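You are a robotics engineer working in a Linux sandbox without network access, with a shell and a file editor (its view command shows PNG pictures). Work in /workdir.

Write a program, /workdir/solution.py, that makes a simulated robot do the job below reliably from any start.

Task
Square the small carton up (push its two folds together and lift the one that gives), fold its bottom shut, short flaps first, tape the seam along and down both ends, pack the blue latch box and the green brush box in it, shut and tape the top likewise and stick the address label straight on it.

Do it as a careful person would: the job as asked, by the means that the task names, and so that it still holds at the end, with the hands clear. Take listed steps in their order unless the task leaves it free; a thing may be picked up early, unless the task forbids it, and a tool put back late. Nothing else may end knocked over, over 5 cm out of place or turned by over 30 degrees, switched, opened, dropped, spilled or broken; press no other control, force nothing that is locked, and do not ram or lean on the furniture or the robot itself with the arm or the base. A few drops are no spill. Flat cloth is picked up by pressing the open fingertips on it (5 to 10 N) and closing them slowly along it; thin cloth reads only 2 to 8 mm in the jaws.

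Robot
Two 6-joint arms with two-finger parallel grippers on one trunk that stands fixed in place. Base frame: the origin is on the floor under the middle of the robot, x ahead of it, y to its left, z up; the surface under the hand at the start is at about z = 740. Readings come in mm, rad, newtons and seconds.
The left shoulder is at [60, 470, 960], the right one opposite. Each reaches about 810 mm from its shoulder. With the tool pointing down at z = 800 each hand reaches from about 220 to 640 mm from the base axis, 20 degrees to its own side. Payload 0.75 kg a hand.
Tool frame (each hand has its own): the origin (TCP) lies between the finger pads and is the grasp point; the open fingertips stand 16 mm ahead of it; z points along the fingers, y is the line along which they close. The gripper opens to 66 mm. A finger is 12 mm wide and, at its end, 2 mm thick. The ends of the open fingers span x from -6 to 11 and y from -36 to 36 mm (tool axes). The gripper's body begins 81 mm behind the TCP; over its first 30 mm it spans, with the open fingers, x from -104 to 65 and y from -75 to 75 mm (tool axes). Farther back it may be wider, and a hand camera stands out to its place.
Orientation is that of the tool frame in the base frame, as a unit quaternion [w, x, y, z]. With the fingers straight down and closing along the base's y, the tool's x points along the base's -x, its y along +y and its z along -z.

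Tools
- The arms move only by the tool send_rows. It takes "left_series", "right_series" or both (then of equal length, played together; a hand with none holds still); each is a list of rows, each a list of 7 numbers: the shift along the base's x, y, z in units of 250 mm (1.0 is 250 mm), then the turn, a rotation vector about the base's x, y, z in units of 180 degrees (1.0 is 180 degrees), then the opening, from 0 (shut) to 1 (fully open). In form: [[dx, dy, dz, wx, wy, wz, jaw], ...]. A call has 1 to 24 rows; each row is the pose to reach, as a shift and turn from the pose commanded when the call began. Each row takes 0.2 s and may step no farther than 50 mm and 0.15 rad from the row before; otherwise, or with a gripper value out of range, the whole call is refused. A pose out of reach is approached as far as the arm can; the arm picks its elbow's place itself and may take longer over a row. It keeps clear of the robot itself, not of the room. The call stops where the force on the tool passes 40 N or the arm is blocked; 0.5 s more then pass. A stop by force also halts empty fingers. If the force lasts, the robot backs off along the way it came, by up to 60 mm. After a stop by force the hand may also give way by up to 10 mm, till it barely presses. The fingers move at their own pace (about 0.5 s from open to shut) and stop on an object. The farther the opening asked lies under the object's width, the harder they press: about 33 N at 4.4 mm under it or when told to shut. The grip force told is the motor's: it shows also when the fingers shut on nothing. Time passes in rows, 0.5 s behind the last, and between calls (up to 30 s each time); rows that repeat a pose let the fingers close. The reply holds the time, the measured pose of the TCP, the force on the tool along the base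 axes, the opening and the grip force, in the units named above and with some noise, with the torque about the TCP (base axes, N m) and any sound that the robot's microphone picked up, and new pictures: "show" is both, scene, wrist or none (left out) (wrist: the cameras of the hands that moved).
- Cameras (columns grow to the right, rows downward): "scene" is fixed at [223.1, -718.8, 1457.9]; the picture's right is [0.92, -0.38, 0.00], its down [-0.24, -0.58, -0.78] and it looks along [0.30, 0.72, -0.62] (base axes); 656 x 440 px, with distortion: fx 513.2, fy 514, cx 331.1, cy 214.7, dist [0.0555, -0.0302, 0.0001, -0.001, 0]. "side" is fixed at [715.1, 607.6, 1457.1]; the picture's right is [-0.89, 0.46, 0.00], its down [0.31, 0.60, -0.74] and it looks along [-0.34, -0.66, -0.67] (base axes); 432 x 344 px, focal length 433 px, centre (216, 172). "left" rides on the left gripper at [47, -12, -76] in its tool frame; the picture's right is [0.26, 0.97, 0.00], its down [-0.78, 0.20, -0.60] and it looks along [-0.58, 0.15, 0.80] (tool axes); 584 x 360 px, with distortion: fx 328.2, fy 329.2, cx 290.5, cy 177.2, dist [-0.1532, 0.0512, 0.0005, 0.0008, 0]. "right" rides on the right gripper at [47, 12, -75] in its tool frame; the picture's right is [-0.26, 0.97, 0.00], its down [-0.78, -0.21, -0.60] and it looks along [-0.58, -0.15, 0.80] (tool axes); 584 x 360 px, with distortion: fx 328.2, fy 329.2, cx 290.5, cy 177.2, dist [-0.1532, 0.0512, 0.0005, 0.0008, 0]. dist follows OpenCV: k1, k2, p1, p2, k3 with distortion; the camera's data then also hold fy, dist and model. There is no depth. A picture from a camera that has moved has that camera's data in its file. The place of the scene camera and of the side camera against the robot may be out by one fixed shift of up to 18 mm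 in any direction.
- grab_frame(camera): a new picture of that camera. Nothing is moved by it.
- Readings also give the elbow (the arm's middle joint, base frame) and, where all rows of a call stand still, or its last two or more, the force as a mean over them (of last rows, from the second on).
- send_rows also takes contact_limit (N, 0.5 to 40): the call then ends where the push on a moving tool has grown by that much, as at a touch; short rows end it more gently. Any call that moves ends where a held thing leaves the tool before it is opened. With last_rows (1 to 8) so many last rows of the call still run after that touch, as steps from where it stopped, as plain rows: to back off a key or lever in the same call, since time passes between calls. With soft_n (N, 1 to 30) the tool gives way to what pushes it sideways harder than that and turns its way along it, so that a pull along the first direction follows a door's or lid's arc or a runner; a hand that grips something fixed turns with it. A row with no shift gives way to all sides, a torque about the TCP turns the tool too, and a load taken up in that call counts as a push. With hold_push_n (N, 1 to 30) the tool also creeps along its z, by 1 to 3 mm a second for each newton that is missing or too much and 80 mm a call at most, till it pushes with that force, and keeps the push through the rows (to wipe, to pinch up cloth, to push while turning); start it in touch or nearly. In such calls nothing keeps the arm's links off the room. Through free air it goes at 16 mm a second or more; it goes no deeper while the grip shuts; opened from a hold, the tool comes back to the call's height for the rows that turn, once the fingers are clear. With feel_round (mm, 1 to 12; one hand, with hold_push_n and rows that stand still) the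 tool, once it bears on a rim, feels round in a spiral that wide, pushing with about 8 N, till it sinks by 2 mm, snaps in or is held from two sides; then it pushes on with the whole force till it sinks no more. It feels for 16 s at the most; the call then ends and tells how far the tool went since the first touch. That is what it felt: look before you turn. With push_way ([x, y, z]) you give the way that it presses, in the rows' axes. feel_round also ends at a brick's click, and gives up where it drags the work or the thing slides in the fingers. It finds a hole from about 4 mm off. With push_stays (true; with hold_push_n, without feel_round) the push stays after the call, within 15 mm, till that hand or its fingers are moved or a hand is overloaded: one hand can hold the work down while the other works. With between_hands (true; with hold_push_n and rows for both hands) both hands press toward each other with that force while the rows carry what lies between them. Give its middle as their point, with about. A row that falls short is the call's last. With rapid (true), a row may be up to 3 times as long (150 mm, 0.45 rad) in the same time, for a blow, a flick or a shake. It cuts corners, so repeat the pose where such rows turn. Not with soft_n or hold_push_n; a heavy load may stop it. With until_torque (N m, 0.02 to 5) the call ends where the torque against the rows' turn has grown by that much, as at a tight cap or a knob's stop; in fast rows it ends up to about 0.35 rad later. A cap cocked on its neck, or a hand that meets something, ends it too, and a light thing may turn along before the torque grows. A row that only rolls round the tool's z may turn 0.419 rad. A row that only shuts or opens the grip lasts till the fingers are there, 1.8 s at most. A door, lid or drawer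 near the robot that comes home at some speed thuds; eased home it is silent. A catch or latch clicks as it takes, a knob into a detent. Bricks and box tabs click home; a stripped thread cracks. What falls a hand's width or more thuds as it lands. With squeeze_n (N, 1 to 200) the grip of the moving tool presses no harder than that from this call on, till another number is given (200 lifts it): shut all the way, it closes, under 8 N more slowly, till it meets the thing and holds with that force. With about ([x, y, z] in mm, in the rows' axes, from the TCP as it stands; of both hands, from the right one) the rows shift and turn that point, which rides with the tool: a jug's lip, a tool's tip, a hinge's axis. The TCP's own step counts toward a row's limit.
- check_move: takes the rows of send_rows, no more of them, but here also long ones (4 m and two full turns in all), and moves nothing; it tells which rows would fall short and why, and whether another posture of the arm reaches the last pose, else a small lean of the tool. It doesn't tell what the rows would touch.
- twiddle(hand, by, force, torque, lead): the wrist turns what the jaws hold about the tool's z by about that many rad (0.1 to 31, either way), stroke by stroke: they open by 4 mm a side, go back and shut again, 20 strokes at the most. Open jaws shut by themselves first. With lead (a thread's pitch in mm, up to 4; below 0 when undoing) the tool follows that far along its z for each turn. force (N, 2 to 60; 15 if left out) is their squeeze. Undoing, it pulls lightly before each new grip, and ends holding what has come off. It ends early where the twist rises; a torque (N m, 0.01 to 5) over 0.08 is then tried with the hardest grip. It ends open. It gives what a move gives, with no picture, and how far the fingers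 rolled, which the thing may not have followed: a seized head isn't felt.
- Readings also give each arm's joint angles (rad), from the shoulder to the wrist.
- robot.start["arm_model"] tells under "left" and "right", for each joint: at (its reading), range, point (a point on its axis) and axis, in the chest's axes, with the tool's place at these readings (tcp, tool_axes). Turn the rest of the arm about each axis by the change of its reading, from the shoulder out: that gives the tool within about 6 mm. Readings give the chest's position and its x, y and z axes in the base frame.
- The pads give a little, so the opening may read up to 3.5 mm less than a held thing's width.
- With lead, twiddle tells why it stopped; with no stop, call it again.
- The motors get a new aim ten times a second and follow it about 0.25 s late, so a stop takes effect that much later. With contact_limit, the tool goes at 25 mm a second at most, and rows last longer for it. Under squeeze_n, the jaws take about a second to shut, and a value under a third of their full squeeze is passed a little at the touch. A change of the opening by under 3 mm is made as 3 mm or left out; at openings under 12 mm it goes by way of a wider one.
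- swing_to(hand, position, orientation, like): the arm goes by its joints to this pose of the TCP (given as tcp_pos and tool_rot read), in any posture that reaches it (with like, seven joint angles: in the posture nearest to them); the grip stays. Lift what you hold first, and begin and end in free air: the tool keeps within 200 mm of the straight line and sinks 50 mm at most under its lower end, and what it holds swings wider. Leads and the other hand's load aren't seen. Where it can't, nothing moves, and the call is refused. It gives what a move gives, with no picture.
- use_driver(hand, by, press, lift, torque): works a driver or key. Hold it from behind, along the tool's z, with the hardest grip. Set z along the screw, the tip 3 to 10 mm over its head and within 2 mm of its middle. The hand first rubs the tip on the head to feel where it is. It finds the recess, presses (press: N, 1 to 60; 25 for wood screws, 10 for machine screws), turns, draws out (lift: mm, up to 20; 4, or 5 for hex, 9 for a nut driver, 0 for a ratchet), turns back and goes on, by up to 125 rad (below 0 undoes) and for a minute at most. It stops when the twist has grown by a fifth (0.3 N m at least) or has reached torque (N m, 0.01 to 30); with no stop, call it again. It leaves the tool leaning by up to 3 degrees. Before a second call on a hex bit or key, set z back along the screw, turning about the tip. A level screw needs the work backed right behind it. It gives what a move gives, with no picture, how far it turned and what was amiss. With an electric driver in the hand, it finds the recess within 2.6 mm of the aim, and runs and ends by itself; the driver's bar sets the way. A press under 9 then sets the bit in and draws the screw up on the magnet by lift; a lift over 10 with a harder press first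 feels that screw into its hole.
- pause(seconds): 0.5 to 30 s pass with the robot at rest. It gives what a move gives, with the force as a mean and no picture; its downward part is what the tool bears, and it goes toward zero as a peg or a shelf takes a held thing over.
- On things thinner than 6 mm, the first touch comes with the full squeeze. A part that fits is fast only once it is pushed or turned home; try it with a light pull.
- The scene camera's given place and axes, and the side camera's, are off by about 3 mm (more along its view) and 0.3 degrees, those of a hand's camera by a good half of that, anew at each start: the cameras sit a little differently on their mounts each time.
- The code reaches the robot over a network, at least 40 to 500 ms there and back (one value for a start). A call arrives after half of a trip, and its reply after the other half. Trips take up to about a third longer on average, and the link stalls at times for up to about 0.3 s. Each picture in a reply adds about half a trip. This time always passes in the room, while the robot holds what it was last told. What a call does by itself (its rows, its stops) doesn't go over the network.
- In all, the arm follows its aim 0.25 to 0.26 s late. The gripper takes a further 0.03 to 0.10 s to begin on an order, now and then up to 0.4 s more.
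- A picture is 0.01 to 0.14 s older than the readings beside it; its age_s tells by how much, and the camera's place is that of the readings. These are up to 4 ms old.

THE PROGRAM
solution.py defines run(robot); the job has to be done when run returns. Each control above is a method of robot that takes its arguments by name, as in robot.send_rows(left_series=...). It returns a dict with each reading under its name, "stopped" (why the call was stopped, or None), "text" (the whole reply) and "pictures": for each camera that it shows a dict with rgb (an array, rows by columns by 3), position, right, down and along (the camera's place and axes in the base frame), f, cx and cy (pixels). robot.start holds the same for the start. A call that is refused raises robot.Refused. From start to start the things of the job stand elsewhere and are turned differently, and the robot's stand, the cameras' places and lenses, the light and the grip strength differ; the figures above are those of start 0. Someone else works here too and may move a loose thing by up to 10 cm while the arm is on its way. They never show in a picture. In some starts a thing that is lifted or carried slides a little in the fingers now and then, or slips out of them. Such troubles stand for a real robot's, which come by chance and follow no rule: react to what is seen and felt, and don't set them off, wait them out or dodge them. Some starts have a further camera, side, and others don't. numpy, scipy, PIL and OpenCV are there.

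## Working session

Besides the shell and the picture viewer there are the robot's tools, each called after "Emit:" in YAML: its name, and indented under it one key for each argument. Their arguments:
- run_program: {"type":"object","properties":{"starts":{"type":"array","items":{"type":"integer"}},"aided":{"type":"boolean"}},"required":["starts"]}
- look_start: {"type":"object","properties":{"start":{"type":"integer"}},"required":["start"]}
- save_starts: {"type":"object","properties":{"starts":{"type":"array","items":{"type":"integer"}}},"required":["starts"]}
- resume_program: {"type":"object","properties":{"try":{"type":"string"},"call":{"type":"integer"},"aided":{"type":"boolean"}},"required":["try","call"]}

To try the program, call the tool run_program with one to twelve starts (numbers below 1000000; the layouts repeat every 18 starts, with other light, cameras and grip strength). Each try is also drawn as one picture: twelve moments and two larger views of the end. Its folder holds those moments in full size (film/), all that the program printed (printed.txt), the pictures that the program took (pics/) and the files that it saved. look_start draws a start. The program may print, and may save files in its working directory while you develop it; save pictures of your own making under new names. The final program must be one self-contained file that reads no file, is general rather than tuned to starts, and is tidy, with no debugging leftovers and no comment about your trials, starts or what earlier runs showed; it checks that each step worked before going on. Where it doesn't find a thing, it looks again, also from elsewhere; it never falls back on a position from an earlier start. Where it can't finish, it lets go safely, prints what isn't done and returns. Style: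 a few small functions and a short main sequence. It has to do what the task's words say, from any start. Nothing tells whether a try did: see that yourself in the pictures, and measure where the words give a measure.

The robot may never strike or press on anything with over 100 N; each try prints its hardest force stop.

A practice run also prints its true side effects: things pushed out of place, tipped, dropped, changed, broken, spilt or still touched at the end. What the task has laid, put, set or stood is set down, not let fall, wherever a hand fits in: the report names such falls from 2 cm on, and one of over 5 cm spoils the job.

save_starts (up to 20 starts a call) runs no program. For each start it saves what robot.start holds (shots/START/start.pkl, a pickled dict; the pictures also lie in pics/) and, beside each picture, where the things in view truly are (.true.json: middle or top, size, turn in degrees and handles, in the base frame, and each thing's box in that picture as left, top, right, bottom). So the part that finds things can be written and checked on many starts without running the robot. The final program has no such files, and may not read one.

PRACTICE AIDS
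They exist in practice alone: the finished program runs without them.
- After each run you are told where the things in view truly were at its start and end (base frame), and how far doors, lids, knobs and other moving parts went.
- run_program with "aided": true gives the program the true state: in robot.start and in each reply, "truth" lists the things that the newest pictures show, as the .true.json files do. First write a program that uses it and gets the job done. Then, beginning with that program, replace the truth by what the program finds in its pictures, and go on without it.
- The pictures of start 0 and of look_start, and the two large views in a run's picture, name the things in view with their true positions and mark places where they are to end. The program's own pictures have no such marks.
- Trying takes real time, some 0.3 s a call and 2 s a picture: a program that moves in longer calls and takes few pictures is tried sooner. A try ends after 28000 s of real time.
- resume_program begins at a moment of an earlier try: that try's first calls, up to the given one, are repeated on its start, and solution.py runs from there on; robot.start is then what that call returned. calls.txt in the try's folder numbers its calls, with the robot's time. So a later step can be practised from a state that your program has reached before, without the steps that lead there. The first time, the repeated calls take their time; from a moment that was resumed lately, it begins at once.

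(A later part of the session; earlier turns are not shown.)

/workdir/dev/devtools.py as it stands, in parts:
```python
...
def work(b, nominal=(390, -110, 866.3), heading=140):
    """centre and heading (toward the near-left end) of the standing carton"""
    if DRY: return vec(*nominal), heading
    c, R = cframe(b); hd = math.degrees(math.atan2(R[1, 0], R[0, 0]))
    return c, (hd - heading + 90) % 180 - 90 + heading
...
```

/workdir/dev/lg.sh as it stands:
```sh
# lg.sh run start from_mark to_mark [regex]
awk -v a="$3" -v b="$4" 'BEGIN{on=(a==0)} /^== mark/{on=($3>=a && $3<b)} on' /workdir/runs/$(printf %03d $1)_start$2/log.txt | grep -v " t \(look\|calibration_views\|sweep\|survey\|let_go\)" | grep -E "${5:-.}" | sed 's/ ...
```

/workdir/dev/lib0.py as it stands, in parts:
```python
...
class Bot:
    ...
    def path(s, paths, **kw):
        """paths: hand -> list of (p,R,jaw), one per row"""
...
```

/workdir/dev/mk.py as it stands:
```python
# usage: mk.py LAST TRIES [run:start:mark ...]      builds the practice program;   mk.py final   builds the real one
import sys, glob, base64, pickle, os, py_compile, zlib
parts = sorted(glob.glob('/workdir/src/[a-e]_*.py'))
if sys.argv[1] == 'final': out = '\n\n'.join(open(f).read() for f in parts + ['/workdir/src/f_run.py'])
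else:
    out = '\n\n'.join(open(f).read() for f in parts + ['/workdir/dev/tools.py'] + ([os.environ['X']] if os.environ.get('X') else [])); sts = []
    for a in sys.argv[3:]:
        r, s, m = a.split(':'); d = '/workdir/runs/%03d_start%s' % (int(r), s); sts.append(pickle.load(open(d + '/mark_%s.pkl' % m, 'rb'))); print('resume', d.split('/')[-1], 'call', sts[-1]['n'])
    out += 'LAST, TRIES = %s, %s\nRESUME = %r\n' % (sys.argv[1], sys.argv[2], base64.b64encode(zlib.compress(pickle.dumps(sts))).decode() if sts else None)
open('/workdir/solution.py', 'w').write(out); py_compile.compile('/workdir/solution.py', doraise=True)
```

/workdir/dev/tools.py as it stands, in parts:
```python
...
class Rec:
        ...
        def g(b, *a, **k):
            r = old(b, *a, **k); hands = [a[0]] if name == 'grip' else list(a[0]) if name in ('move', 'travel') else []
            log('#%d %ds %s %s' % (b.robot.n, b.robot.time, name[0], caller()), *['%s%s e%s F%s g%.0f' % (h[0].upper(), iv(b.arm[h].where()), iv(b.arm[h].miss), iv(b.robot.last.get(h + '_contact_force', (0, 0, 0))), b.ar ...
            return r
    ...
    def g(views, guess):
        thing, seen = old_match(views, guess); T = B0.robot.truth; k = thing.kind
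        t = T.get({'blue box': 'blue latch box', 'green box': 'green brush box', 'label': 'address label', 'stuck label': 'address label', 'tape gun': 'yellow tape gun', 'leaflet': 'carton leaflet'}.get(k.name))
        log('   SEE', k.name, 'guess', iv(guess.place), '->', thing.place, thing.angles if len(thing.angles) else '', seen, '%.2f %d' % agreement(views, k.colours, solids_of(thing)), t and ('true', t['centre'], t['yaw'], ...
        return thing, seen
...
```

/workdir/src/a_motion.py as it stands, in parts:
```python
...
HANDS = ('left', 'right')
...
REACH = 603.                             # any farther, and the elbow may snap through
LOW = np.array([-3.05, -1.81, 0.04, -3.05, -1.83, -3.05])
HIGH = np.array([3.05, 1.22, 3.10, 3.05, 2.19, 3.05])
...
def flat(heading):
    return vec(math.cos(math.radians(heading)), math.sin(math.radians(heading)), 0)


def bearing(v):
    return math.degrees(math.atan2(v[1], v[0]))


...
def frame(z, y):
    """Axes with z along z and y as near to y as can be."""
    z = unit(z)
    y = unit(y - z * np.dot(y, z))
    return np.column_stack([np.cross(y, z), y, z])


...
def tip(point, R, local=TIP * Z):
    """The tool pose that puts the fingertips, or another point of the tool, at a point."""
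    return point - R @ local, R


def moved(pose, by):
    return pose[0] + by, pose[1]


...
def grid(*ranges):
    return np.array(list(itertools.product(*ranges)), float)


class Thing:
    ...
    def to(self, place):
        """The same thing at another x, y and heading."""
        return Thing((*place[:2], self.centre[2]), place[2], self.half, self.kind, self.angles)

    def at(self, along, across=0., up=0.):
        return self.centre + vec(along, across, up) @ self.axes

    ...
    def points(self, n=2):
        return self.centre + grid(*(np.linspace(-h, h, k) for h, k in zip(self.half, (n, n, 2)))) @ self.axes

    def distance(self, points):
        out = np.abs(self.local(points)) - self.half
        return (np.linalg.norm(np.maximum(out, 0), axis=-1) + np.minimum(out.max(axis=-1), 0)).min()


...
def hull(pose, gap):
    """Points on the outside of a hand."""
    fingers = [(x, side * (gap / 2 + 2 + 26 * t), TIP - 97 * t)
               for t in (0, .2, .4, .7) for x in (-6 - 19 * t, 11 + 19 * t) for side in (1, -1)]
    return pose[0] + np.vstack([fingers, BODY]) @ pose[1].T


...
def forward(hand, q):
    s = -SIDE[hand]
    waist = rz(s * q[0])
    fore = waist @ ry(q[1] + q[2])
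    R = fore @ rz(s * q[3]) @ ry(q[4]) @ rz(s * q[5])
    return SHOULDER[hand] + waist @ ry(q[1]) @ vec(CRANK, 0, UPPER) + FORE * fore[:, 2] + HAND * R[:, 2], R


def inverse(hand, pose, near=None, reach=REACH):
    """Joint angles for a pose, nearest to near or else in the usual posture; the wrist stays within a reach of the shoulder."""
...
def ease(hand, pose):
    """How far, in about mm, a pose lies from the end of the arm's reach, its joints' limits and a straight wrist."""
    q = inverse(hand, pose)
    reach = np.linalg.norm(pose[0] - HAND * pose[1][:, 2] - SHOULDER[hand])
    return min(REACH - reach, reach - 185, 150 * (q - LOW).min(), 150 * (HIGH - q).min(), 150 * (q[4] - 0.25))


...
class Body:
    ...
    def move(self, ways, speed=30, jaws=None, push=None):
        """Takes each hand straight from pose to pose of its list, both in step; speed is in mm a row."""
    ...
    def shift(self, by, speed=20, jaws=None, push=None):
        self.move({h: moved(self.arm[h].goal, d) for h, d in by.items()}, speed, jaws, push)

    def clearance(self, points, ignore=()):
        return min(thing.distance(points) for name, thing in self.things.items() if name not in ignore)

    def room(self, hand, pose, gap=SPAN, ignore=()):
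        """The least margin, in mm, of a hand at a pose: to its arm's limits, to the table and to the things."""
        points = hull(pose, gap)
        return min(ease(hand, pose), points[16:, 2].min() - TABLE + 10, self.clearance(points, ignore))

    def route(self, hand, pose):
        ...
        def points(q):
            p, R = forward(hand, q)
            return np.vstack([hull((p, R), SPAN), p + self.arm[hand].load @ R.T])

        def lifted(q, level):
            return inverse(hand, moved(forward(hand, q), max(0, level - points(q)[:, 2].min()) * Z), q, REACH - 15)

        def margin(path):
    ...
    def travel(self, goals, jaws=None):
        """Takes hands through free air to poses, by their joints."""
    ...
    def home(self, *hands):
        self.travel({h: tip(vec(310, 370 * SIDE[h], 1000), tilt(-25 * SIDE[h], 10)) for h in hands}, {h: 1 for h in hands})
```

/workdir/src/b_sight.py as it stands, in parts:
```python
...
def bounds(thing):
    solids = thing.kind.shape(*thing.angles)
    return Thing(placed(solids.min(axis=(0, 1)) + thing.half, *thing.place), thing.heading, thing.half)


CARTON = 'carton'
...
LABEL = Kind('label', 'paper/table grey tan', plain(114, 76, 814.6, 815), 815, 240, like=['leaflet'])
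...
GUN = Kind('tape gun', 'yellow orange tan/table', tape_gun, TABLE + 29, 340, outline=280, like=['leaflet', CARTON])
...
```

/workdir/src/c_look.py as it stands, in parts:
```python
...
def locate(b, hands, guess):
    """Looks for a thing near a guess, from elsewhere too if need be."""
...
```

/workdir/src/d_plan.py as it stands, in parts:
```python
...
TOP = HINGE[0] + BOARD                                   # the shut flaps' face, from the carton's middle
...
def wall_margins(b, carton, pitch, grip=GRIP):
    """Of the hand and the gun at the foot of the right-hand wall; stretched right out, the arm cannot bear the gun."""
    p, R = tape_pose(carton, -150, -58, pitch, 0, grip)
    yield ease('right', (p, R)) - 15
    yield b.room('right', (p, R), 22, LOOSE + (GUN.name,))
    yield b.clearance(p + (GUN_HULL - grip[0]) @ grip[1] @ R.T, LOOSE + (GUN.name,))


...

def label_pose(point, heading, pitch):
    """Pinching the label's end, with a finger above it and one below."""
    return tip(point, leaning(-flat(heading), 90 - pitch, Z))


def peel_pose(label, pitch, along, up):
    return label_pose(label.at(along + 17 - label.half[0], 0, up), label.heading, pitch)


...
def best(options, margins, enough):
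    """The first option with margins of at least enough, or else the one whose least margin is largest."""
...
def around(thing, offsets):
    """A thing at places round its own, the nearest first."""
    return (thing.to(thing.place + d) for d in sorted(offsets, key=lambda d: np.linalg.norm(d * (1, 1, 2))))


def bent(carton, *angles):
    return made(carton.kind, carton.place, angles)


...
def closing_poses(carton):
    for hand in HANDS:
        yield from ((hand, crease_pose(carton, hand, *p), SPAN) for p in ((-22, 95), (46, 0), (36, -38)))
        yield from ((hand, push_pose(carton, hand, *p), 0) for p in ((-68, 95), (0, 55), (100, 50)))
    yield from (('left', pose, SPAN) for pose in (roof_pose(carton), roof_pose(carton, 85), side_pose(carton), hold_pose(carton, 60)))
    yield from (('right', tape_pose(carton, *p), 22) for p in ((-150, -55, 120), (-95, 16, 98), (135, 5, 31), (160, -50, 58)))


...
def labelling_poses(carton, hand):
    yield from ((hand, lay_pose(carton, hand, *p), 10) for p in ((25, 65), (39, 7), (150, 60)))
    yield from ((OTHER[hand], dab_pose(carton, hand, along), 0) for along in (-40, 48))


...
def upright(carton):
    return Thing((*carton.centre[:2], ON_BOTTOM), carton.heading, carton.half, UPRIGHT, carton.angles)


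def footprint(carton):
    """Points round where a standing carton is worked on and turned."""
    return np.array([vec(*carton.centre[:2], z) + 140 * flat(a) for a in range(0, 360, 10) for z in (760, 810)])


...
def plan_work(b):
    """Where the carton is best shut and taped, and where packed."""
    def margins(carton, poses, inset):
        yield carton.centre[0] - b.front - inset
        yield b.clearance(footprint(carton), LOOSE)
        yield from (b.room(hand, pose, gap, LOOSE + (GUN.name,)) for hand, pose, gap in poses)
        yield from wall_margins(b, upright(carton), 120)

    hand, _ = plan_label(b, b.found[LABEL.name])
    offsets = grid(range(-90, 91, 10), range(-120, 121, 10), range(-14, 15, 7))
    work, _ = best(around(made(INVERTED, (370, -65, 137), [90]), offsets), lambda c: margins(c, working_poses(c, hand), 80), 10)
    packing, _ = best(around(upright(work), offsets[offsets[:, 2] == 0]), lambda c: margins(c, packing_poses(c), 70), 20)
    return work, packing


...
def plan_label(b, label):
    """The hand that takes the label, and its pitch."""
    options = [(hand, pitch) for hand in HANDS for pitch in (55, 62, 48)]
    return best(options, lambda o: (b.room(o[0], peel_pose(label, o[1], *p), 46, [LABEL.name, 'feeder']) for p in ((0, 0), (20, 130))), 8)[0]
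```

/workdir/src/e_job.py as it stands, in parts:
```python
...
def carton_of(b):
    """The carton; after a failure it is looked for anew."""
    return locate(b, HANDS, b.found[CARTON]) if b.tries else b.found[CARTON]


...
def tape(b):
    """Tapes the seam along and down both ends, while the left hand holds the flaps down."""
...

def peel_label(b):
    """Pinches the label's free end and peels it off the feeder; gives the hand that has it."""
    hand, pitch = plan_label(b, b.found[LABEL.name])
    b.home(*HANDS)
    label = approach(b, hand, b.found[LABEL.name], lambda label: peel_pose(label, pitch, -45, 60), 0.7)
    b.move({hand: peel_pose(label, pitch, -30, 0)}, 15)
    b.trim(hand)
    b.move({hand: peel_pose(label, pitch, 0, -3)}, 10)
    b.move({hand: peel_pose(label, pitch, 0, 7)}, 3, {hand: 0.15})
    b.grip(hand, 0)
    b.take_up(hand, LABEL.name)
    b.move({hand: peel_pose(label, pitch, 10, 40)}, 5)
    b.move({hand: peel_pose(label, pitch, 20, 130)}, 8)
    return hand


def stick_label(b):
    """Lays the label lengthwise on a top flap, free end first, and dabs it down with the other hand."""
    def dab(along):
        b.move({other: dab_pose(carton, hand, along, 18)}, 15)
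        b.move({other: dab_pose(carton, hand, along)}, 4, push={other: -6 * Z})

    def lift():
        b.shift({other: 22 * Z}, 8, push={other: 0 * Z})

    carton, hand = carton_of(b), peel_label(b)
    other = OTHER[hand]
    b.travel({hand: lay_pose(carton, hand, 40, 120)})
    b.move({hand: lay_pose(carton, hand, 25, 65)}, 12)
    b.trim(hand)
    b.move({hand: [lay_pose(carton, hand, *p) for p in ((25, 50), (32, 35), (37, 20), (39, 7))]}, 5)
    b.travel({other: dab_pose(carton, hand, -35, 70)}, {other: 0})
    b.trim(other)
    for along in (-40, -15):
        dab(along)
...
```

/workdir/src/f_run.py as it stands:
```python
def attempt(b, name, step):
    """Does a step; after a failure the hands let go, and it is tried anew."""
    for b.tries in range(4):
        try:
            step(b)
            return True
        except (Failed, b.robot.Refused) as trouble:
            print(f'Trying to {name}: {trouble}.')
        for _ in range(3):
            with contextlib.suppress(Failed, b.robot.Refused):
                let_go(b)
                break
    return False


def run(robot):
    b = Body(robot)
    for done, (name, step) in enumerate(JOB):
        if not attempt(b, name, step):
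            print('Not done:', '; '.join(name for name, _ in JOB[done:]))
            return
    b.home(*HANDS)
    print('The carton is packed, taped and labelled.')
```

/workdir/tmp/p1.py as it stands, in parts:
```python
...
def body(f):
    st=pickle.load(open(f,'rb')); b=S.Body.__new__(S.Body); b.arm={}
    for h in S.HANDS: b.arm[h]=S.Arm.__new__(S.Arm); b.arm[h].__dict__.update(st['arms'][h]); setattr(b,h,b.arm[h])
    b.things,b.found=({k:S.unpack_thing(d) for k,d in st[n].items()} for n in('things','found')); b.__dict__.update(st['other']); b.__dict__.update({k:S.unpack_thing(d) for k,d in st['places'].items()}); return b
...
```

```bash
cd /workdir && cat > tmp/p9.py <<'EOF'
import sys; sys.path.insert(0,'tmp'); from p1 import *
import numpy as np, itertools
fs=sorted(glob.glob('runs/060_start*/mark_12.pkl')+glob.glob('runs/05[789]_start*/mark_12.pkl'),key=lambda f:int(f.split('start')[1].split('/')[0])%18)
seen=set()
for f in fs:
    s=int(f.split('start')[1].split('/')[0])
    if s%18 not in (2,7,9,10,12,14,16,4): continue
    b=body(f); l=b.found['label']; h,pitch=S.plan_label(b,l)
    def margins(c, inset=80):
        yield c.centre[0]-b.front-inset
        yield b.clearance(S.footprint(c),S.LOOSE)
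        shut=S.bounds(S.bent(c,90,90,90,90,90))
        yield min(shut.distance(S.hull(S.peel_pose(l,pitch,a,0),46)) for a in (-20,0))-15
        yield from (b.room(hand,pose,gap,S.LOOSE+(S.GUN.name,)) for hand,pose,gap in itertools.chain(S.closing_poses(c),S.labelling_poses(c,h)))
        yield from S.wall_margins(b,c,120)
    offs=S.grid(range(-90,91,10),range(-120,121,10),[0])
    t=time.time(); c,m=S.best(S.around(S.upright(b.work),offs),margins,10); t=time.time()-t
    M=np.array(list(margins(c))); M0=np.array(list(margins(S.upright(b.work))))
    print('L%2d'%(s%18),s,b.front,b.work.place,c.place,'%.0f'%m,M[:3].round(),M[3:].min().round(),M[3:].argmin(),'| at work',M0[:3].round(),M0[3:].min().round(),M0[3:].argmin(),'%.1fs'%t)
EOF
python3 tmp/p9.py; W=170 bash dev/lg.sh 60 102 14 15 'peel|SEE' | head -12
```

```text
L 2 92 192 [ 320. -115.  144.] [ 310. -125.  144.] -7 [38.  0. -7.] 2.0 24 | at work [ 48.  10. -20.] 7.0 24 0.8s
L 4 94 296 [ 390. -105.  137.] [ 390. -105.  137.] 10 [14. 80. 57.] 27.0 18 | at work [14. 80. 57.] 27.0 18 0.0s
L 7 97 184 [ 330. -145.  144.] [ 330. -145.  144.] 10 [66. 20. 32.] 16.0 21 | at work [66. 20. 32.] 16.0 21 0.0s
L 7 79 188 [ 330. -145.  144.] [ 330. -145.  144.] 10 [62. 20. 31.] 16.0 21 | at work [62. 20. 31.] 16.0 21 0.0s
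L 9 81 252 [ 370. -115.  137.] [ 370. -115.  137.] 10 [38. 60. 52.] 34.0 20 | at work [38. 60. 52.] 34.0 20 0.0s
L10 100 236 [ 370. -115.  137.] [ 370. -115.  137.] 10 [54. 21. 31.] 34.0 20 | at work [54. 21. 31.] 34.0 20 0.0s
L10 82 240 [ 370. -115.  137.] [ 370. -115.  137.] 10 [50. 20. 31.] 34.0 20 | at work [50. 20. 31.] 34.0 20 0.0s
L12 102 188 [ 370. -115.  137.] [ 350. -125.  137.] 10 [82. 36. 11.] 22.0 9 | at work [102.  15.   4.] 34.0 20 0.1s
L14 86 248 [ 370. -105.  137.] [ 370. -105.  137.] 10 [42. 46. 38.] 25.0 18 | at work [42. 46. 38.] 25.0 18 0.0s
L16 88 244 [ 370. -105.  137.] [ 370. -105.  137.] 10 [46. 60. 42.] 25.0 18 | at work [46. 60. 42.] 25.0 18 0.0s
#509 1434s t peel_label:1863 L(309 371 999) e(-1 1 -1) F(2 -1 1) g66 R(309 -370 997) e(-1 0 -3) F(2 1 2) g66 w88 b[90 ? 90 90] c(386 -101 792) h136 z+1
   SEE label guess (538 31 6) -> [538.3  29.8   6.6]  True 0.86 266 (true [544.0 39.0 815.0] -84.0 0)
#512 1442s m peel_label:1865 L(470 23 816) e(1 1 1) F(0 2 1) g47 w88 b[90 ? 90 90] c(386 -101 792) h136 z+1
#513 1444s m peel_label:1867 L(496 22 814) e(-2 -3 2) F(-6 8 0) g48 w88 b[90 ? 90 90] c(390 -101 792) h135 z+1
#514 1447s m peel_label:1868 L(496 22 820) e(-2 -3 -2) F(2 -4 0) g10 w88 b[90 ? 90 90] c(390 -101 792) h135 z+1
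#515 1449s g peel_label:1869 L(506 23 834) e(7 -2 12) F(5 -3 6) g0 w88 b[90 ? 90 90] c(390 -101 792) h135 z+1
#516 1452s m peel_label:1871 L(507 27 852) e(-1 1 -3) F(-3 4 -1) g0 w88 b[90 ? 90 90] c(390 -101 792) h135 z+1
#517 1456s m peel_label:1872 L(516 29 942) e(-2 1 -3) F(-3 4 -2) g0 w88 b[90 ? 90 90] c(390 -101 792) h135 z+1
   SEE stuck label guess (404 -83 134) -> [412.5 -76.6 135.3]  True 0.97 504 (true [419.0 -70.0 845.0] -135.0 0)
```

```bash
cd /workdir && grep -n -B8 -A3 FAILED runs/060_start96/log.txt | cut -c1-220; cat tmp/c1.py
```

```text
246-   SEE carton guess (360 -35 137) -> [361.9 -35.5 135.7] [ 93.2 -34.6  -0.4 -37.    3. ] True 0.97 1225 w88 b[92 90 90 90] t[0 0 -36 -34] c(364 -37 792) h137 z+1
247-== mark 10 call 351 pack the blue box
248-#352 883s t pack:1360 R(308 -370 996) e(-2 -1 -4) F(1 0 -1) g63 w88 b[? 90 90 90] t[0 0 -36 -34] c(364 -37 792) h137 z+1
249-#354 891s t approach:825 L(445 215 826) e(0 0 -3) F(1 0 -1) g63 w88 b[92 90 90 90] t[0 0 -36 -34] c(364 -37 792) h137 z+1
250-   SEE blue box guess (419 215 0) -> [420.  214.1   0.1]  True 0.96 231 ('true', [419.0, 213.0, 760.0], -90.0, 0)
251-#359 897s m take_box:1286 L(418 214 791) e(-2 0 -2) F(-1 1 -1) g63 w88 b[92 90 90 90] t[0 0 -36 -34] c(364 -37 792) h137 z+1
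252-#361 900s m take_box:1288 L(419 214 757) e(-1 0 -1) F(-3 2 -1) g63 w88 b[92 90 90 90] t[0 0 -36 -34] c(364 -37 792) h137 z+1
253-#362 902s g take_box:1289 L(419 214 758) e(-1 0 0) F(-3 3 -1) g0 w88 b[92 90 90 90] t[0 0 -36 -34] c(364 -37 792) h137 z+1
254:FAILED pack the blue box : the blue box is not in the fingers
255-#364 903s m let_go:1915 L(419 214 758) e(-1 0 0) F(-4 2 -1) g0 R(308 -370 996) e(-2 -1 -4) F(0 0 0) g63 w88 b[92 90 90 90] t[0 0 -36 -34] c(364 -37 792) h137 z+1
256-#365 905s g let_go:1918 L(420 214 758) e(0 0 0) F(-3 2 0) g12 w88 b[92 90 90 90] t[0 0 -36 -34] c(364 -37 792) h137 z+1
257-#366 908s m let_go:1919 L(428 215 845) e(0 1 -2) F(3 -1 -1) g12 w88 b[92 90 90 90] t[0 0 -36 -34] c(364 -37 792) h137 z+1
--
261-#371 920s t let_go:1920 R(309 -370 994) e(-1 0 -6) F(3 0 2) g63 w88 b[92 90 90 ?] t[0 0 -36 -34] c(364 -37 792) h137 z+1
262-#372 922s t pack:1360 R(309 -370 994) e(-1 0 -6) F(4 1 0) g63 w88 b[92 ? 90 ?] t[0 0 -36 -34] c(364 -38 792) h137 z+1
263-#374 929s t look:751 L(383 -9 990) e(-1 -1 -3) F(1 -1 0) g66 w88 b[92 90 90 90] t[0 0 -36 -34] c(364 -37 792) h137 z+1
264-   SEE blue box guess (385 -9 136) -> [384.9  -9.  135.7]  False -0.97 0 ('true', [371.0, 143.0, 760.0], -89.0, 0)
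265-   SEE blue box guess (495 141 136) -> [485.4 150.9 135.6]  False 0.97 91 ('true', [371.0, 143.0, 760.0], -89.0, 0)
266-#376 934s t look:751 L(420 216 893) e(0 1 -3) F(-2 1 0) g66 w88 b[92 90 90 90] t[0 0 -36 -34] c(364 -37 792) h137 z+1
267-   SEE blue box guess (420 214 0) -> [420.  214.1   0.1]  False -0.98 0 ('true', [371.0, 143.0, 760.0], -89.0, 0)
268-   SEE blue box guess (370 144 -7) -> [368.7 143.7  -1.1]  True 0.96 133 ('true', [371.0, 143.0, 760.0], -89.0, 0)
269:FAILED pack the blue box : an arm does not get where it is sent
270-#385 946s m let_go:1915 L(380 198 1056) e(0 0 0) F(4 -2 2) g66 R(309 -370 995) e(-1 0 -5) F(1 1 0) g63 w88 b[? 90 ? 90] t[0 0 -36 -34] c(364 -37 792) h137 z+1
271-#386 947s g let_go:1918 L(380 198 1055) e(0 0 0) F(3 -2 2) g66 w88 b[? 90 ? 90] t[0 0 -36 -34] c(364 -37 792) h137 z+1
272-#387 950s m let_go:1919 L(417 169 1113) e(-2 1 -2) F(2 0 2) g66 w88 b[92 ? 90 ?] t[0 0 -36 -34] c(364 -38 792) h137 z+1
import sys, pickle, numpy as np
np.set_printoptions(precision=2, suppress=True, linewidth=200)
run, s, lo, hi = sys.argv[1:5]
f = open('/workdir/runs/%03d_start%s/calls.pkl' % (int(run), s), 'rb')
while True:
    try: n, k, r, x = pickle.load(f)
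    except EOFError: break
    if x and int(lo) <= x['n'] <= int(hi):
        h = sys.argv[5] if len(sys.argv) > 5 else 'right'
        print(x['n'], n, {a: (len(b) if isinstance(b, list) else b) for a, b in k.items()}, [w[0] for w in x['who']][-5:-1], np.array(r.get(h + '_tcp_pos', [])), np.array(r.get(h + '_joint angles', [])), r.get(h + '_finger_gap'), r.get(h + '_gripper_force'), r.get('stopped'))
        if len(sys.argv) > 6: print('   ', r['text'][:int(sys.argv[6])])
```

```bash
cd /workdir && grep -n "snap\|FAILED\|== mark" runs/060_start97/log.txt | cut -c1-120; cat dev/gl.py
```

```text
41:== mark 1 call 58 make room
70:== mark 2 call 95 square the carton up
103:== mark 3 call 135 stand it on its head
114:== mark 4 call 154 open the bottom out
126:== mark 5 call 174 fold the bottom shut
158:== mark 6 call 219 tape the bottom
186:  #264 heard: rip, snap, rip
195:  #272 heard: snap
210:FAILED tape the bottom : the tape does not run along the seam and down both ends
254:  #356 heard: rip, snap, rip
265:  #366 heard: rip, snap
280:FAILED tape the bottom : the tape does not run along the seam and down both ends
333:  #458 heard: snap
349:== mark 7 call 479 put the tape gun back
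350:== mark 8 call 481 turn the carton over
371:== mark 9 call 512 open the top out
383:== mark 10 call 532 pack the blue box
400:== mark 11 call 559 pack the green box
408:FAILED pack the green box : the green box has slipped out of the left hand
427:FAILED pack the green box : the green box is not in the fingers
457:== mark 12 call 628 fold the top shut
489:== mark 13 call 672 tape the top
527:  #726 heard: rip, snap, rip
529:  #727 heard: snap, rip
531:  #728 heard: snap
547:== mark 14 call 750 stick the label on
587:== mark 15 call 800 put the tape gun back
588:== mark 16 call 802 end
# gl.py run start lo hi : true roller against the program's estimate
import sys; sys.path.insert(0,'/workdir/dev')
from gunlog import *
run,start,lo,hi=map(int,sys.argv[1:5]); d='/workdir/runs/%03d_start%d'%(run,start); C=calls(d); T={}
arm=S.Arm('right',pickle.load(open('/workdir/shots/%d/start.pkl'%(start%18),'rb')))
for n,k,r,x in C:
    T.update({t['name']:t for t in r.get('truth',[])})
    if not x or not lo<=x['n']<=hi or n!='send_rows' or 'right_series' not in k or 'yellow tape gun' not in T: continue
    t=T['yellow tape gun']; arm.read(r); arm.offset=x['cal']['right'][0]; p,R=arm.pose; G0=R@S.GRIP[1].T; o,G,_=gun_axes(t,G0)
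    if arm.gap>30: continue
    c,Rc=S.cframe(T); cart=S.Thing(c,S.nearest(S.bearing(Rc[:,0]),135)); l=cart.local(o)-(0,0,S.TOP); u=cart.axes@G[:,0]
    axle=R@S.GRIP[1][2]; m=cart.local(p+S.rot(axle,S.flex(arm.torque@axle,arm.squeeze))@R@(-S.GRIP[0]@S.GRIP[1]))-(0,0,S.TOP)
    who=[w for w in x['who'] if w[0] not in('play','move','g','f','roll','run','send','shift','travel','trim','grip')][-1]
    print('#%d %s (%d %d %d) p%d err%s rot%s tcp%s g%.0f %s'%(x['n'],who[0][:6]+str(who[1])[-2:],*l,math.degrees(math.atan2(-u[2],-u[0])),(m-l).round().astype(int),np.degrees(S.rotvec(G0.T@G)).round().astype(int),(G.T@(p-o)).round().astype(int),arm.gap,r['text'].partition('heard')[2].partition('\n')[0][2:20]))
```

```bash
cd /workdir && python3 dev/gl.py 60 97 250 273; echo; python3 dev/gl.py 60 97 346 358; echo;  python3 dev/gl.py 60 97 440 452; echo; python3 dev/gl.py 60 97 712 742; sed -n 527,546p runs/060_start97/log.txt | cut -c1-170
```

```text
#250 start_32 (-149 2 -49) p141 err[-6 -3 -5] rot[0 1 0] tcp[-197   36   -7] g22 
#251 start_33 (-126 1 -46) p141 err[-6 -3 -5] rot[0 0 3] tcp[-196   36   -7] g22 rip
#253 start_35 (-114 3 9) p142 err[-2 -4  3] rot[0 1 3] tcp[-197   36   -7] g22 rip, rip, rip
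#254 start_40 (-105 7 10) p114 err[ 1 -3  2] rot[0 0 1] tcp[-195   36   -6] g22 
#255 start_41 (-90 7 24) p100 err[-2 -5  0] rot[2 1 1] tcp[-195   35   -6] g22 
#256 start_42 (-95 3 10) p96 err[ 1 -4  1] rot[0 1 0] tcp[-194   36   -6] g22 
#257 start_43 (-48 3 9) p99 err[ 1 -4  1] rot[0 1 1] tcp[-195   35   -6] g22 
#264 draw_t48 (25 4 9) p90 err[ 1 -4  1] rot[0 1 0] tcp[-195   36   -7] g22 rip, snap, rip
#265 draw_t49 (79 5 10) p50 err[-4  3  0] rot[ 0 -1  2] tcp[-193   34   -6] g22 rip, rip
#266 draw_t50 (102 6 9) p31 err[-5  3  4] rot[ 0 -1  2] tcp[-194   34   -6] g22 rip
#267 draw_t53 (111 6 9) p31 err[-3  3  2] rot[ 0 -1  2] tcp[-193   34   -5] g22 
#268 draw_t53 (127 3 -7) p35 err[ 3  3 -5] rot[ 1 -2  1] tcp[-193   34   -6] g22 
#269 cut_ta63 (125 4 -20) p34 err[ 5  2 -6] rot[ 0 -1 -6] tcp[-194   32   -5] g23 rip
#270 cut_ta64 (126 3 -41) p31 err[-9  1 11] rot[-1 -1 -6] tcp[-195   32   -5] g23 rip
#271 cut_ta66 (125 4 -37) p37 err[-6  1  6] rot[-1 -1 -6] tcp[-195   32   -6] g23 
#272 cut_ta68 (124 4 -33) p48 err[-6  2  3] rot[ 0 -1 -5] tcp[-195   33   -6] g23 snap
#273 cut_ta70 (169 8 -40) p52 err[-15  -1   8] rot[-2  0 -5] tcp[-194   33   -6] g23 

#346 start_40 (-105 3 8) p113 err[-2 -6  3] rot[0 1 1] tcp[-198   36   -6] g22 
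#347 start_41 (-89 2 23) p100 err[-4 -7  2] rot[1 1 0] tcp[-197   36   -5] g22 
#348 start_42 (-95 -2 10) p96 err[ 1 -6  4] rot[0 1 0] tcp[-197   36   -6] g22 
#349 start_43 (-48 -1 8) p99 err[ 0 -7  4] rot[1 1 1] tcp[-198   36   -5] g22 rip
#356 draw_t48 (22 5 8) p90 err[ 1 -9  4] rot[3 1 0] tcp[-197   35   -5] g22 rip, snap, rip
#357 draw_t49 (75 1 9) p50 err[ 4 -1  0] rot[0 0 3] tcp[-196   35   -5] g22 rip, rip
#358 draw_t50 (98 1 9) p30 err[ 3  1 -2] rot[ 1 -1  3] tcp[-196   34   -5] g22 rip

#440 start_41 (-94 1 21) p98 err[2 9 2] rot[ 0 -2  2] tcp[-196   36   -9] g22 
#441 start_42 (-96 -2 9) p96 err[4 8 3] rot[ 0 -2  1] tcp[-196   35   -8] g22 
#442 start_43 (-48 0 9) p98 err[1 7 1] rot[ 1 -2  1] tcp[-196   36   -8] g22 rip, rip
#449 draw_t48 (25 3 9) p90 err[1 7 1] rot[ 0 -2  0] tcp[-195   36   -8] g22 rip, rip
#450 draw_t49 (74 1 9) p50 err[-2 13  1] rot[ 0 -4  3] tcp[-195   34   -8] g22 rip, rip
#451 draw_t50 (99 4 11) p30 err[ 0 12 -1] rot[ 0 -4  3] tcp[-194   34   -8] g22 rip
#452 draw_t53 (107 5 9) p30 err[-5 12  4] rot[ 0 -4  3] tcp[-194   34   -7] g22 

#716 draw_t48 (25 1 9) p90 err[ 0 -1  0] rot[ 0 -1  0] tcp[-194   35   -5] g22 rip, rip
#717 draw_t49 (63 0 10) p47 err[ 7  5 -7] rot[ 1 -2  6] tcp[-192   35   -5] g23 rip, rip
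#718 draw_t50 (91 1 10) p28 err[ 3  6 -8] rot[ 1 -3  5] tcp[-193   34   -5] g23 rip, rip
#719 draw_t53 (98 2 10) p28 err[ 4  6 -9] rot[ 1 -3  5] tcp[-192   34   -5] g23 
#720 draw_t53 (103 2 10) p28 err[ 5  7 -9] rot[ 1 -3  5] tcp[-193   34   -5] g22 
#721 draw_t53 (109 2 9) p29 err[ 4  6 -8] rot[ 2 -3  4] tcp[-192   34   -4] g22 
#722 draw_t53 (128 1 -9) p34 err[ 2  4 -5] rot[ 0 -2  0] tcp[-193   34   -5] g22 
#723 draw_t53 (130 1 -15) p34 err[ 0  5 -4] rot[ 1 -2  0] tcp[-192   33   -5] g22 
#724 draw_t53 (131 0 -20) p34 err[-1  5 -2] rot[ 1 -3  0] tcp[-193   33   -5] g22 
#725 cut_ta63 (124 6 -30) p32 err[ 2  1 -3] rot[-1 -1 -5] tcp[-194   32   -5] g23 rip
#726 cut_ta64 (126 4 -57) p31 err[-6  2  6] rot[-1 -1 -6] tcp[-194   32   -5] g23 rip, snap, rip
#727 cut_ta66 (126 6 -51) p37 err[-5  0  4] rot[-1 -1 -6] tcp[-194   32   -4] g23 snap, rip
#728 cut_ta68 (125 6 -47) p48 err[-9  0  5] rot[ 0 -1 -6] tcp[-194   33   -5] g23 snap
#729 cut_ta70 (171 7 -53) p51 err[-14  -1   8] rot[-1  0 -5] tcp[-194   33   -5] g23 
#733 put_ba88 (171 7 -15) p52 err[-16  -1   8] rot[-2  0 -6] tcp[-194   33   -5] g23 
#734 put_ba89 (-43 17 52) p90 err[ -5 -10   1] rot[-2  0 -4] tcp[-196   30   -6] g22 
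#735 put_ba89 (-363 -121 95) p88 err[12 13  6] rot[ 5  2 -3] tcp[-194   31    0] g22 
#736 put_ba89 (-441 -222 -31) p63 err[6 6 0] rot[-6  0 -2] tcp[-194   33   -2] g22 
#737 put_ba90 (-458 -180 -74) p10 err[  16  -37 -109] rot[ -1 -38  -1] tcp[-190   33    2] g22 
#738 put_ba92 (-456 -179 -77) p0 err[  17  -36 -123] rot[  0 -42   0] tcp[-189   34    2] g22 
  #726 heard: rip, snap, rip
#726 1854s m roll:1713 R(136 37 914) e(0 -6 -5) F(-4 3 -6) g23 w88 b[90 90 ? 90] t[96 92 90 90] c(330 -141 792) h141 z+1
  #727 heard: snap, rip
#727 1856s m roll:1713 R(145 29 932) e(-3 -4 -5) F(-4 0 -5) g23 w88 b[90 90 ? 90] t[96 92 90 90] c(330 -141 792) h141 z+1
  #728 heard: snap
#728 1859s m roll:1713 R(169 11 956) e(-2 -4 -5) F(-4 6 -5) g23 w88 b[90 90 ? 90] t[96 92 90 90] c(330 -141 792) h141 z+1
#729 1862s m roll:1713 R(140 34 957) e(-3 -3 -4) F(0 2 -4) g23 w88 b[90 90 ? 90] t[96 92 90 90] c(330 -141 792) h141 z+1
#730 1864s m tape:1816 L(367 -88 866) e(1 1 -5) F(4 -5 0) g0 w88 b[90 90 ? 90] t[96 92 90 90] c(330 -140 792) h142 z+1
#731 1866s m tape:1817 L(428 32 929) e(1 2 -2) F(-3 1 -2) g66 w88 b[? 90 ? 90] t[96 92 90 90] c(330 -140 792) h142 z+1
#732 1870s t tape:1818 L(310 368 998) e(0 -2 -2) F(3 0 0) g66 w88 b[? 90 90 90] t[96 92 90 90] c(330 -140 792) h142 z+1
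#733 1873s m put_back:1688 R(141 33 995) e(-3 -4 -5) F(0 2 -4) g23 w88 b[? 90 90 90] t[96 92 90 90] c(330 -140 792) h142 z+1
#736 1886s t put_back:1689 R(394 -618 927) e(-1 0 -4) F(1 -1 -5) g22 w88 b[? ? ? ?] t[96 ? ? ?] c(330 -142 792) h142 z+1
#737 1892s m put_back:1690 R(397 -619 772) e(2 -1 -3) F(1 1 -3) g22 w88 b[90 ? ? ?] t[96 ? ? ?] c(330 -142 792) h142 z+1
#738 1894s m put_back:1692 R(396 -619 755) e(2 -1 0) F(-6 2 11) g22 w88 b[90 ? ? ?] t[96 ? ? ?] c(330 -142 792) h142 z+1
#739 1896s g put_back:1693 R(396 -620 755) e(2 -1 0) F(1 -2 -1) g66 w88 b[90 ? ? ?] t[96 ? ? ?] c(330 -142 792) h142 z+1
#740 1899s m put_back:1695 R(381 -628 840) e(0 -2 -4) F(1 0 -1) g66 w88 b[? ? ? ?] t[96 ? ? ?] c(330 -142 792) h142 z+1
#742 1905s t look:751 L(273 -4 1047) e(-1 2 -3) F(0 0 0) g66 R(306 -287 1044) e(-2 0 -6) F(-1 0 -1) g66 w88 b[90 90 90 90] t[96 92 90 90] c(330 -140 792) h142 z+1
   SEE carton guess (335 -141 140) -> [ 333.7 -140.7  139.9] [93.8 88.6 89.  80.6 90. ] True 0.91 1610 w88 b[90 90 90 90] t[96 92 90 90] c(330 -140 792) h142 z+1
#745 1910s t look:751 L(224 44 908) e(-1 1 -4) F(-2 2 -2) g66 w88 b[? 90 90 90] t[96 92 90 90] c(330 -140 792) h142 z+1
#747 1913s t look:751 R(403 -326 907) e(-2 1 -6) F(-1 0 -1) g66 w88 b[90 90 90 ?] t[96 92 90 90] c(330 -141 792) h142 z+1
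```

```bash
cd /workdir && for d in runs/05[6-9]_start* runs/060_start*; do n=$(grep -c "snap, rip" $d/log.txt); [ "$n" != 0 ] && echo $d $n $(grep -c "tape does not run" $d/log.txt); done; python3 tmp/c1.py 60 96 376 385 left | cut -c1-260
```

```text
runs/056_start73 2 0
runs/056_start74 4 0
runs/056_start75 1 0
runs/056_start76 2 0
runs/056_start77 2 0
runs/056_start78 3 1
runs/056_start80 9 3
runs/056_start81 3 0
runs/057_start78 3 0
runs/057_start81 4 0
runs/058_start75 3 0
runs/058_start79 3 0
runs/058_start90 2 0
runs/058_start91 2 0
runs/059_start90 1 0
runs/060_start100 2 0
runs/060_start103 3 0
runs/060_start105 3 0
runs/060_start107 3 0
runs/060_start93 2 0
runs/060_start94 2 0
runs/060_start95 2 0
runs/060_start96 3 0
runs/060_start97 4 2
376 send_rows {'left_series': 21} ['g', 'travel', 'play', 'send'] [427.9 216.  917.5] [0.41 0.57 0.   1.3  0.43 1.6  0.59] 66.1 0.0 None
377 grab_frame {'camera': 'left'} ['take_box', 'locate', 'look', 'snap'] [] [] None None None
378 send_rows {'left_series': 22} ['g', 'travel', 'play', 'send'] [ 409.8  212.1 1094.7] [0.45 0.57 0.   0.73 0.53 2.19 0.07] 66.1 0.0 None
379 send_rows {'left_series': 21} ['g', 'travel', 'play', 'send'] [ 401.8  207.2 1090.4] [ 0.45  0.57  0.    0.77  0.58  2.2  -0.37] 66.1 0.1 None
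380 send_rows {'left_series': 14} ['g', 'travel', 'play', 'send'] [ 400.5  207.9 1086.7] [ 0.45  0.57  0.    0.79  0.58  2.2  -0.37] 66.1 0.0 None
381 send_rows {'left_series': 14} ['g', 'travel', 'play', 'send'] [ 393.6  204.9 1081.5] [ 0.45  0.57  0.    0.83  0.62  2.19 -0.68] 66.1 0.1 None
382 send_rows {'left_series': 13} ['g', 'travel', 'play', 'send'] [ 393.2  204.9 1081.2] [ 0.45  0.57  0.    0.83  0.62  2.19 -0.68] 66.1 0.1 None
383 send_rows {'left_series': 13} ['g', 'travel', 'play', 'send'] [ 389.8  203.1 1079.1] [ 0.45  0.57  0.    0.85  0.64  2.19 -0.89] 66.1 0.0 None
384 grab_frame {'camera': 'scene'} ['run'] [] [] None None None
385 send_rows {'left_series': 4, 'right_series': 4} ['g', 'move', 'play', 'send'] [ 389.6  203.1 1078.9] [ 0.45  0.57  0.    0.85  0.64  2.19 -0.89] 66.1 0.0 None
```

```bash
cd /workdir && cat > tmp/e1.py <<'EOF'
import sys; sys.path.insert(0,'/workdir/dev'); from ed import *
sub(A,"""            return inverse(hand, moved(forward(hand, q), max(0, level - points(q)[:, 2].min()) * Z), q, REACH - 15)
""","""            higher = moved(forward(hand, q), max(0, level - points(q)[:, 2].min()) * Z)
            return np.clip(inverse(hand, higher, q, REACH - 15), LOW + 0.05, HIGH - 0.05)
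""")
sub(D,'''def label_pose(point, heading, pitch):''','''def slide_pose(carton, up=0.):
    """The right hand's open fingertips on the shut carton, on either side of the tape."""
    return tip(carton.at(0, 0, TOP + up), frame(-Z, carton.across))


def label_pose(point, heading, pitch):''')
fn(D,'plan_label','''def plan_label(b):
    """The hand that takes the label, and its pitch."""
    def margins(option):
        poses = (peel_pose(b.found[LABEL.name], option[1], *p) for p in ((0, 0), (20, 130)))
        return (b.room(option[0], pose, 46, [LABEL.name, 'feeder', CARTON]) for pose in poses)

    return best(itertools.product(HANDS, (55, 62, 48)), margins, 8)[0]


def peeling_room(b, carton):
    """Between the shut carton and the hand that reaches for the label."""
    return bounds(carton).distance(hull(peel_pose(b.found[LABEL.name], plan_label(b)[1], -30, 0), 46))


def plan_labelling(b, carton):
    """The nearest place for the shut carton that leaves room to peel the label and to stick it on."""
    def margins(there):
        yield there.centre[0] - b.front - 80
        yield b.clearance(bounds(there).points(8), [CARTON])
        yield peeling_room(b, there) - 20
        yield from (b.room(hand, pose, gap, [CARTON]) for hand, pose, gap in labelling_poses(there, plan_label(b)[0]))

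    return best(around(carton, grid(range(-90, 91, 10), range(-90, 91, 10), [0])), margins, 10)[0]
''')
sub(D,"hand, _ = plan_label(b, b.found[LABEL.name])","hand, _ = plan_label(b)")
sub(E_,'''def peel_label(b):
    """Pinches the label's free end and peels it off the feeder; gives the hand that has it."""
    hand, pitch = plan_label(b, b.found[LABEL.name])
''','''def make_way(b, carton):
    """Slides the shut carton under the right fingertips, if it stands in the way of the hand that takes the label."""
    for _ in range(2):
        if peeling_room(b, carton) > 12:
            break
        goal = plan_labelling(b, carton)
        b.home('left')
        b.travel({'right': slide_pose(carton, 50)}, {'right': 1})
        b.move({'right': slide_pose(carton)}, 8, push={'right': -9 * Z})
        b.move({'right': moved(slide_pose(goal), 9 * flat(bearing(goal.centre - carton.centre)))}, 6)
        b.shift({'right': 50 * Z}, 10, push={'right': 0 * Z})
        carton = locate(b, HANDS, goal)
    return carton


def peel_label(b):
    """Pinches the label's free end and peels it off the feeder; gives the hand that has it."""
    hand, pitch = plan_label(b)
''')
sub(E_,"    carton, hand = carton_of(b), peel_label(b)\n","    carton, hand = make_way(b, carton_of(b)), peel_label(b)\n")
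EOF
python3 tmp/e1.py; X=dev/x_gun.py python3 dev/mk.py 15 4
cat > tmp/p9.py <<'EOF'
import sys; sys.path.insert(0,'tmp'); from p1 import *
import numpy as np, itertools
fs=sorted(glob.glob('runs/060_start*/mark_14.pkl')+glob.glob('runs/05[789]_start*/mark_14.pkl'),key=lambda f:int(f.split('start')[1].split('/')[0])%18)
for f in fs:
    s=int(f.split('start')[1].split('/')[0])
    b=body(f); c=b.found['carton']; r=S.peeling_room(b,c); h,p=S.plan_label(b)
    out=''
    if r<25:
        t=time.time(); g=S.plan_labelling(b,c); t=time.time()-t
        out='%s room %.0f lab %.0f slide %.0f %.1fs'%((g.place-c.place).round(),S.peeling_room(b,g),min(b.room(hh,pose,gap,['carton']) for hh,pose,gap in S.labelling_poses(g,h)),min(b.room('right',S.slide_pose(k,u),66,['carton']) for k in (c,g) for u in (0,50)),t)
    print('L%2d'%(s%18),s,h,p,'%.0f'%r,out)
EOF
python3 tmp/p9.py; cat dev/x_gun.py | head -30
```

```text
L 0 108 left 55 89 
L 0 72 left 55 101 
L 0 90 left 55 100 
L 1 91 left 55 61 
L 2 92 right 55 -9 [-20. -30.   0.] room 3 lab -17 slide 100 0.9s
L 3 93 left 55 93 
L 3 75 left 55 94 
L 4 94 left 55 47 
L 5 95 left 55 99 
L 6 96 left 55 57 
L 6 78 left 55 79 
L 7 97 left 55 24 [ 10. -10.   0.] room 32 lab 35 slide 118 0.0s
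L 7 79 left 55 25 
L 8 80 left 55 110 
L 9 81 left 55 33 
L10 100 left 55 21 [  0. -20.   0.] room 31 lab 28 slide 102 0.0s
L11 83 left 62 163 
L12 102 left 55 5 [-50. -40.   0.] room 34 lab 24 slide 97 0.3s
L13 103 left 55 87 
L14 86 left 55 35 
L15 105 left 55 92 
L15 87 left 55 103 
L16 88 left 55 35 
L17 107 left 55 100 
L17 89 left 55 98 
_hold_gun = hold_gun
def hold_gun(b, grip):
    _hold_gun(b, grip)
    if grip is not GRIP and not DRY: log('   GAUGE tcp', grip[0], 'rot', -np.degrees(rotvec(grip[1] @ GRIP[1].T)))
```

```bash
cd /workdir && cat > tmp/p10.py <<'EOF'
import sys; sys.path.insert(0,'tmp'); from p1 import *
import numpy as np, itertools
b=body('runs/060_start92/mark_14.pkl'); c=b.found['carton']; print(c.place,c.angles,b.front, S.bounds(c).half, S.bounds(c).centre)
for d in [(0,0,0),(0,-20,0),(0,-40,0),(0,-60,0),(0,-80,0),(0,-100,0),(-20,-40,0),(-20,-60,0),(20,-80,0),(20,-120,0),(40,-120,0),(0,20,0),(-20,40,0),(-20,80,0),(-20,120,0)]:
    g=c.to(c.place+d)
    print(d,'room %.0f'%S.peeling_room(b,g),'cl %.0f'%b.clearance(S.bounds(g).points(8),['carton']),[(hh[0],round(S.ease(hh,pose)),round(b.room(hh,pose,gap,['carton']))) for hh,pose,gap in S.labelling_poses(g,'right')])
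EOF
python3 tmp/p10.py
```

```text
[ 320.2 -119.3  141.9] [ 93.9  88.3  93.1 101.9  98.4] 192 [118.6  78.3  55.4] [ 320.2 -119.3  793.5]
(0, 0, 0) room -9 cl 9 [('r', 76, 76), ('r', 73, 73), ('r', 38, 38), ('l', 61, 61), ('l', 3, 3)]
(0, -20, 0) room -3 cl 9 [('r', 73, 73), ('r', 76, 76), ('r', 35, 35), ('l', 59, 59), ('l', -15, -15)]
(0, -40, 0) room -2 cl 9 [('r', 71, 71), ('r', 78, 78), ('r', 32, 32), ('l', 41, 41), ('l', -33, -33)]
(0, -60, 0) room 3 cl 9 [('r', 68, 68), ('r', 77, 77), ('r', 29, 29), ('l', 22, 22), ('l', -52, -52)]
(0, -80, 0) room 3 cl 9 [('r', 65, 65), ('r', 75, 75), ('r', 26, 26), ('l', 3, 3), ('l', -70, -70)]
(0, -100, 0) room 4 cl 9 [('r', 63, 63), ('r', 73, 73), ('r', 23, 23), ('l', -16, -16), ('l', -89, -89)]
(-20, -40, 0) room 3 cl -11 [('r', 76, 76), ('r', 84, 84), ('r', 39, 39), ('l', 46, 46), ('l', -26, -26)]
(-20, -60, 0) room 3 cl -11 [('r', 73, 73), ('r', 83, 83), ('r', 36, 36), ('l', 27, 27), ('l', -45, -45)]
(20, -80, 0) room 3 cl 29 [('r', 60, 60), ('r', 69, 69), ('r', 19, 19), ('l', -3, -3), ('l', -78, -78)]
(20, -120, 0) room 7 cl 29 [('r', 54, 54), ('r', 65, 65), ('r', 13, 13), ('l', -41, -41), ('l', -115, -115)]
(40, -120, 0) room 3 cl 49 [('r', 49, 49), ('r', 58, 58), ('r', 4, 4), ('l', -47, -47), ('l', -122, -122)]
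(0, 20, 0) room -17 cl 9 [('r', 78, 78), ('r', 70, 64), ('r', 40, 40), ('l', 53, 53), ('l', 21, 21)]
(-20, 40, 0) room -17 cl -11 [('r', 85, 85), ('r', 73, 67), ('r', 49, 49), ('l', 44, 44), ('l', 48, 48)]
(-20, 80, 0) room -3 cl -11 [('r', 86, 86), ('r', 66, 56), ('r', 53, 53), ('l', 31, 31), ('l', 59, 59)]
(-20, 120, 0) room 3 cl -11 [('r', 76, 76), ('r', 57, 54), ('r', 52, 52), ('l', 20, 20), ('l', 45, 45)]
```

```bash
cd /workdir && cat > tmp/p10.py <<'EOF'
import sys; sys.path.insert(0,'tmp'); from p1 import *
import numpy as np, itertools
for run,s in ((60,92),(60,102)):
  b=body('runs/0%d_start%d/mark_12.pkl'%(run,s)); l=b.found['label']; h=S.plan_label(b)[0]
  for pitch in (55,62):
    def room(c):
        return S.bounds(S.bent(c,90,90,90,90,90)).distance(np.vstack([S.hull(S.peel_pose(l,pitch,*p),46) for p in ((-12,0),(0,-3))]))
    def margins(c, inset=80):
        yield c.centre[0]-b.front-inset
        yield b.clearance(S.footprint(c),S.LOOSE)
        yield room(c)-10
        yield from (b.room(hand,pose,gap,S.LOOSE+(S.GUN.name,)) for hand,pose,gap in itertools.chain(S.closing_poses(c),S.labelling_poses(c,h)))
        yield from S.wall_margins(b,c,120)
    for hs in ([0],range(-28,15,7)):
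        offs=S.grid(range(-90,91,10),range(-120,121,10),hs)
        t=time.time(); c,m=S.best(S.around(S.upright(b.work),offs),margins,10); t=time.time()-t
        M=np.array(list(margins(c))); M0=np.array(list(margins(S.upright(b.work))))
        print(s,pitch,b.work.place,c.place,'%.0f'%m,M[:3].round(),M[3:].min().round(),M[3:].argmin(),'| at work',M0[:3].round(),M0[3:].min().round(),M0[3:].argmin(),'%.1fs'%t)
    c=S.upright(b.work)
    def m2(there):
        yield there.centre[0] - b.front - 80
        yield b.clearance(S.bounds(S.bent(there,90,90,90,90,90)).points(8), ['carton'])+5
        yield room(there)-10
        yield from (b.room(hand, pose, gap, ['carton'])+8 for hand, pose, gap in S.labelling_poses(there, h))
    g,m=S.best(S.around(c,S.grid(range(-90,91,10),range(-90,191,10),[0])),m2,10); print('   slide',g.place,np.round(list(m2(g))))
EOF
python3 tmp/p10.py
```

```text
92 55 [ 320. -115.  144.] [ 300. -115.  144.] -10 [ 28. -10.  -9.] -1.0 2 | at work [ 48.  10. -14.] 7.0 24 0.8s
92 55 [ 320. -115.  144.] [310. -25. 151.] -8 [38.  0. -8.] -4.0 5 | at work [ 48.  10. -14.] 7.0 24 4.7s
   slide [320.  55. 144.] [48. 17.  8. 53. 26. 12. 18. 41.]
92 62 [ 320. -115.  144.] [ 310. -125.  144.] -2 [38.  0. -2.] 2.0 24 | at work [48. 10. -8.] 7.0 24 0.7s
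92 62 [ 320. -115.  144.] [ 310. -125.  144.] -2 [38.  0. -2.] 2.0 24 | at work [48. 10. -8.] 7.0 24 4.9s
   slide [320.  25. 144.] [48. 17. 12. 64. 37. 26. 25. 49.]
102 55 [ 370. -115.  137.] [ 350. -125.  137.] 10 [82. 36. 11.] 22.0 9 | at work [102.  15.  -5.] 34.0 20 0.1s
102 55 [ 370. -115.  137.] [ 360. -125.  144.] 10 [92. 29. 11.] 31.0 5 | at work [102.  15.  -5.] 34.0 20 0.1s
   slide [ 350. -125.  137.] [82. 48. 11. 46. 57. 51. 58. 42.]
102 62 [ 370. -115.  137.] [ 360. -115.  137.] 10 [92. 22. 11.] 33.0 18 | at work [102.  15.   9.] 34.0 20 0.0s
102 62 [ 370. -115.  137.] [ 360. -115.  137.] 10 [92. 22. 11.] 33.0 18 | at work [102.  15.   9.] 34.0 20 0.0s
   slide [ 360. -115.  137.] [92. 58. 11. 44. 61. 51. 60. 45.]
```

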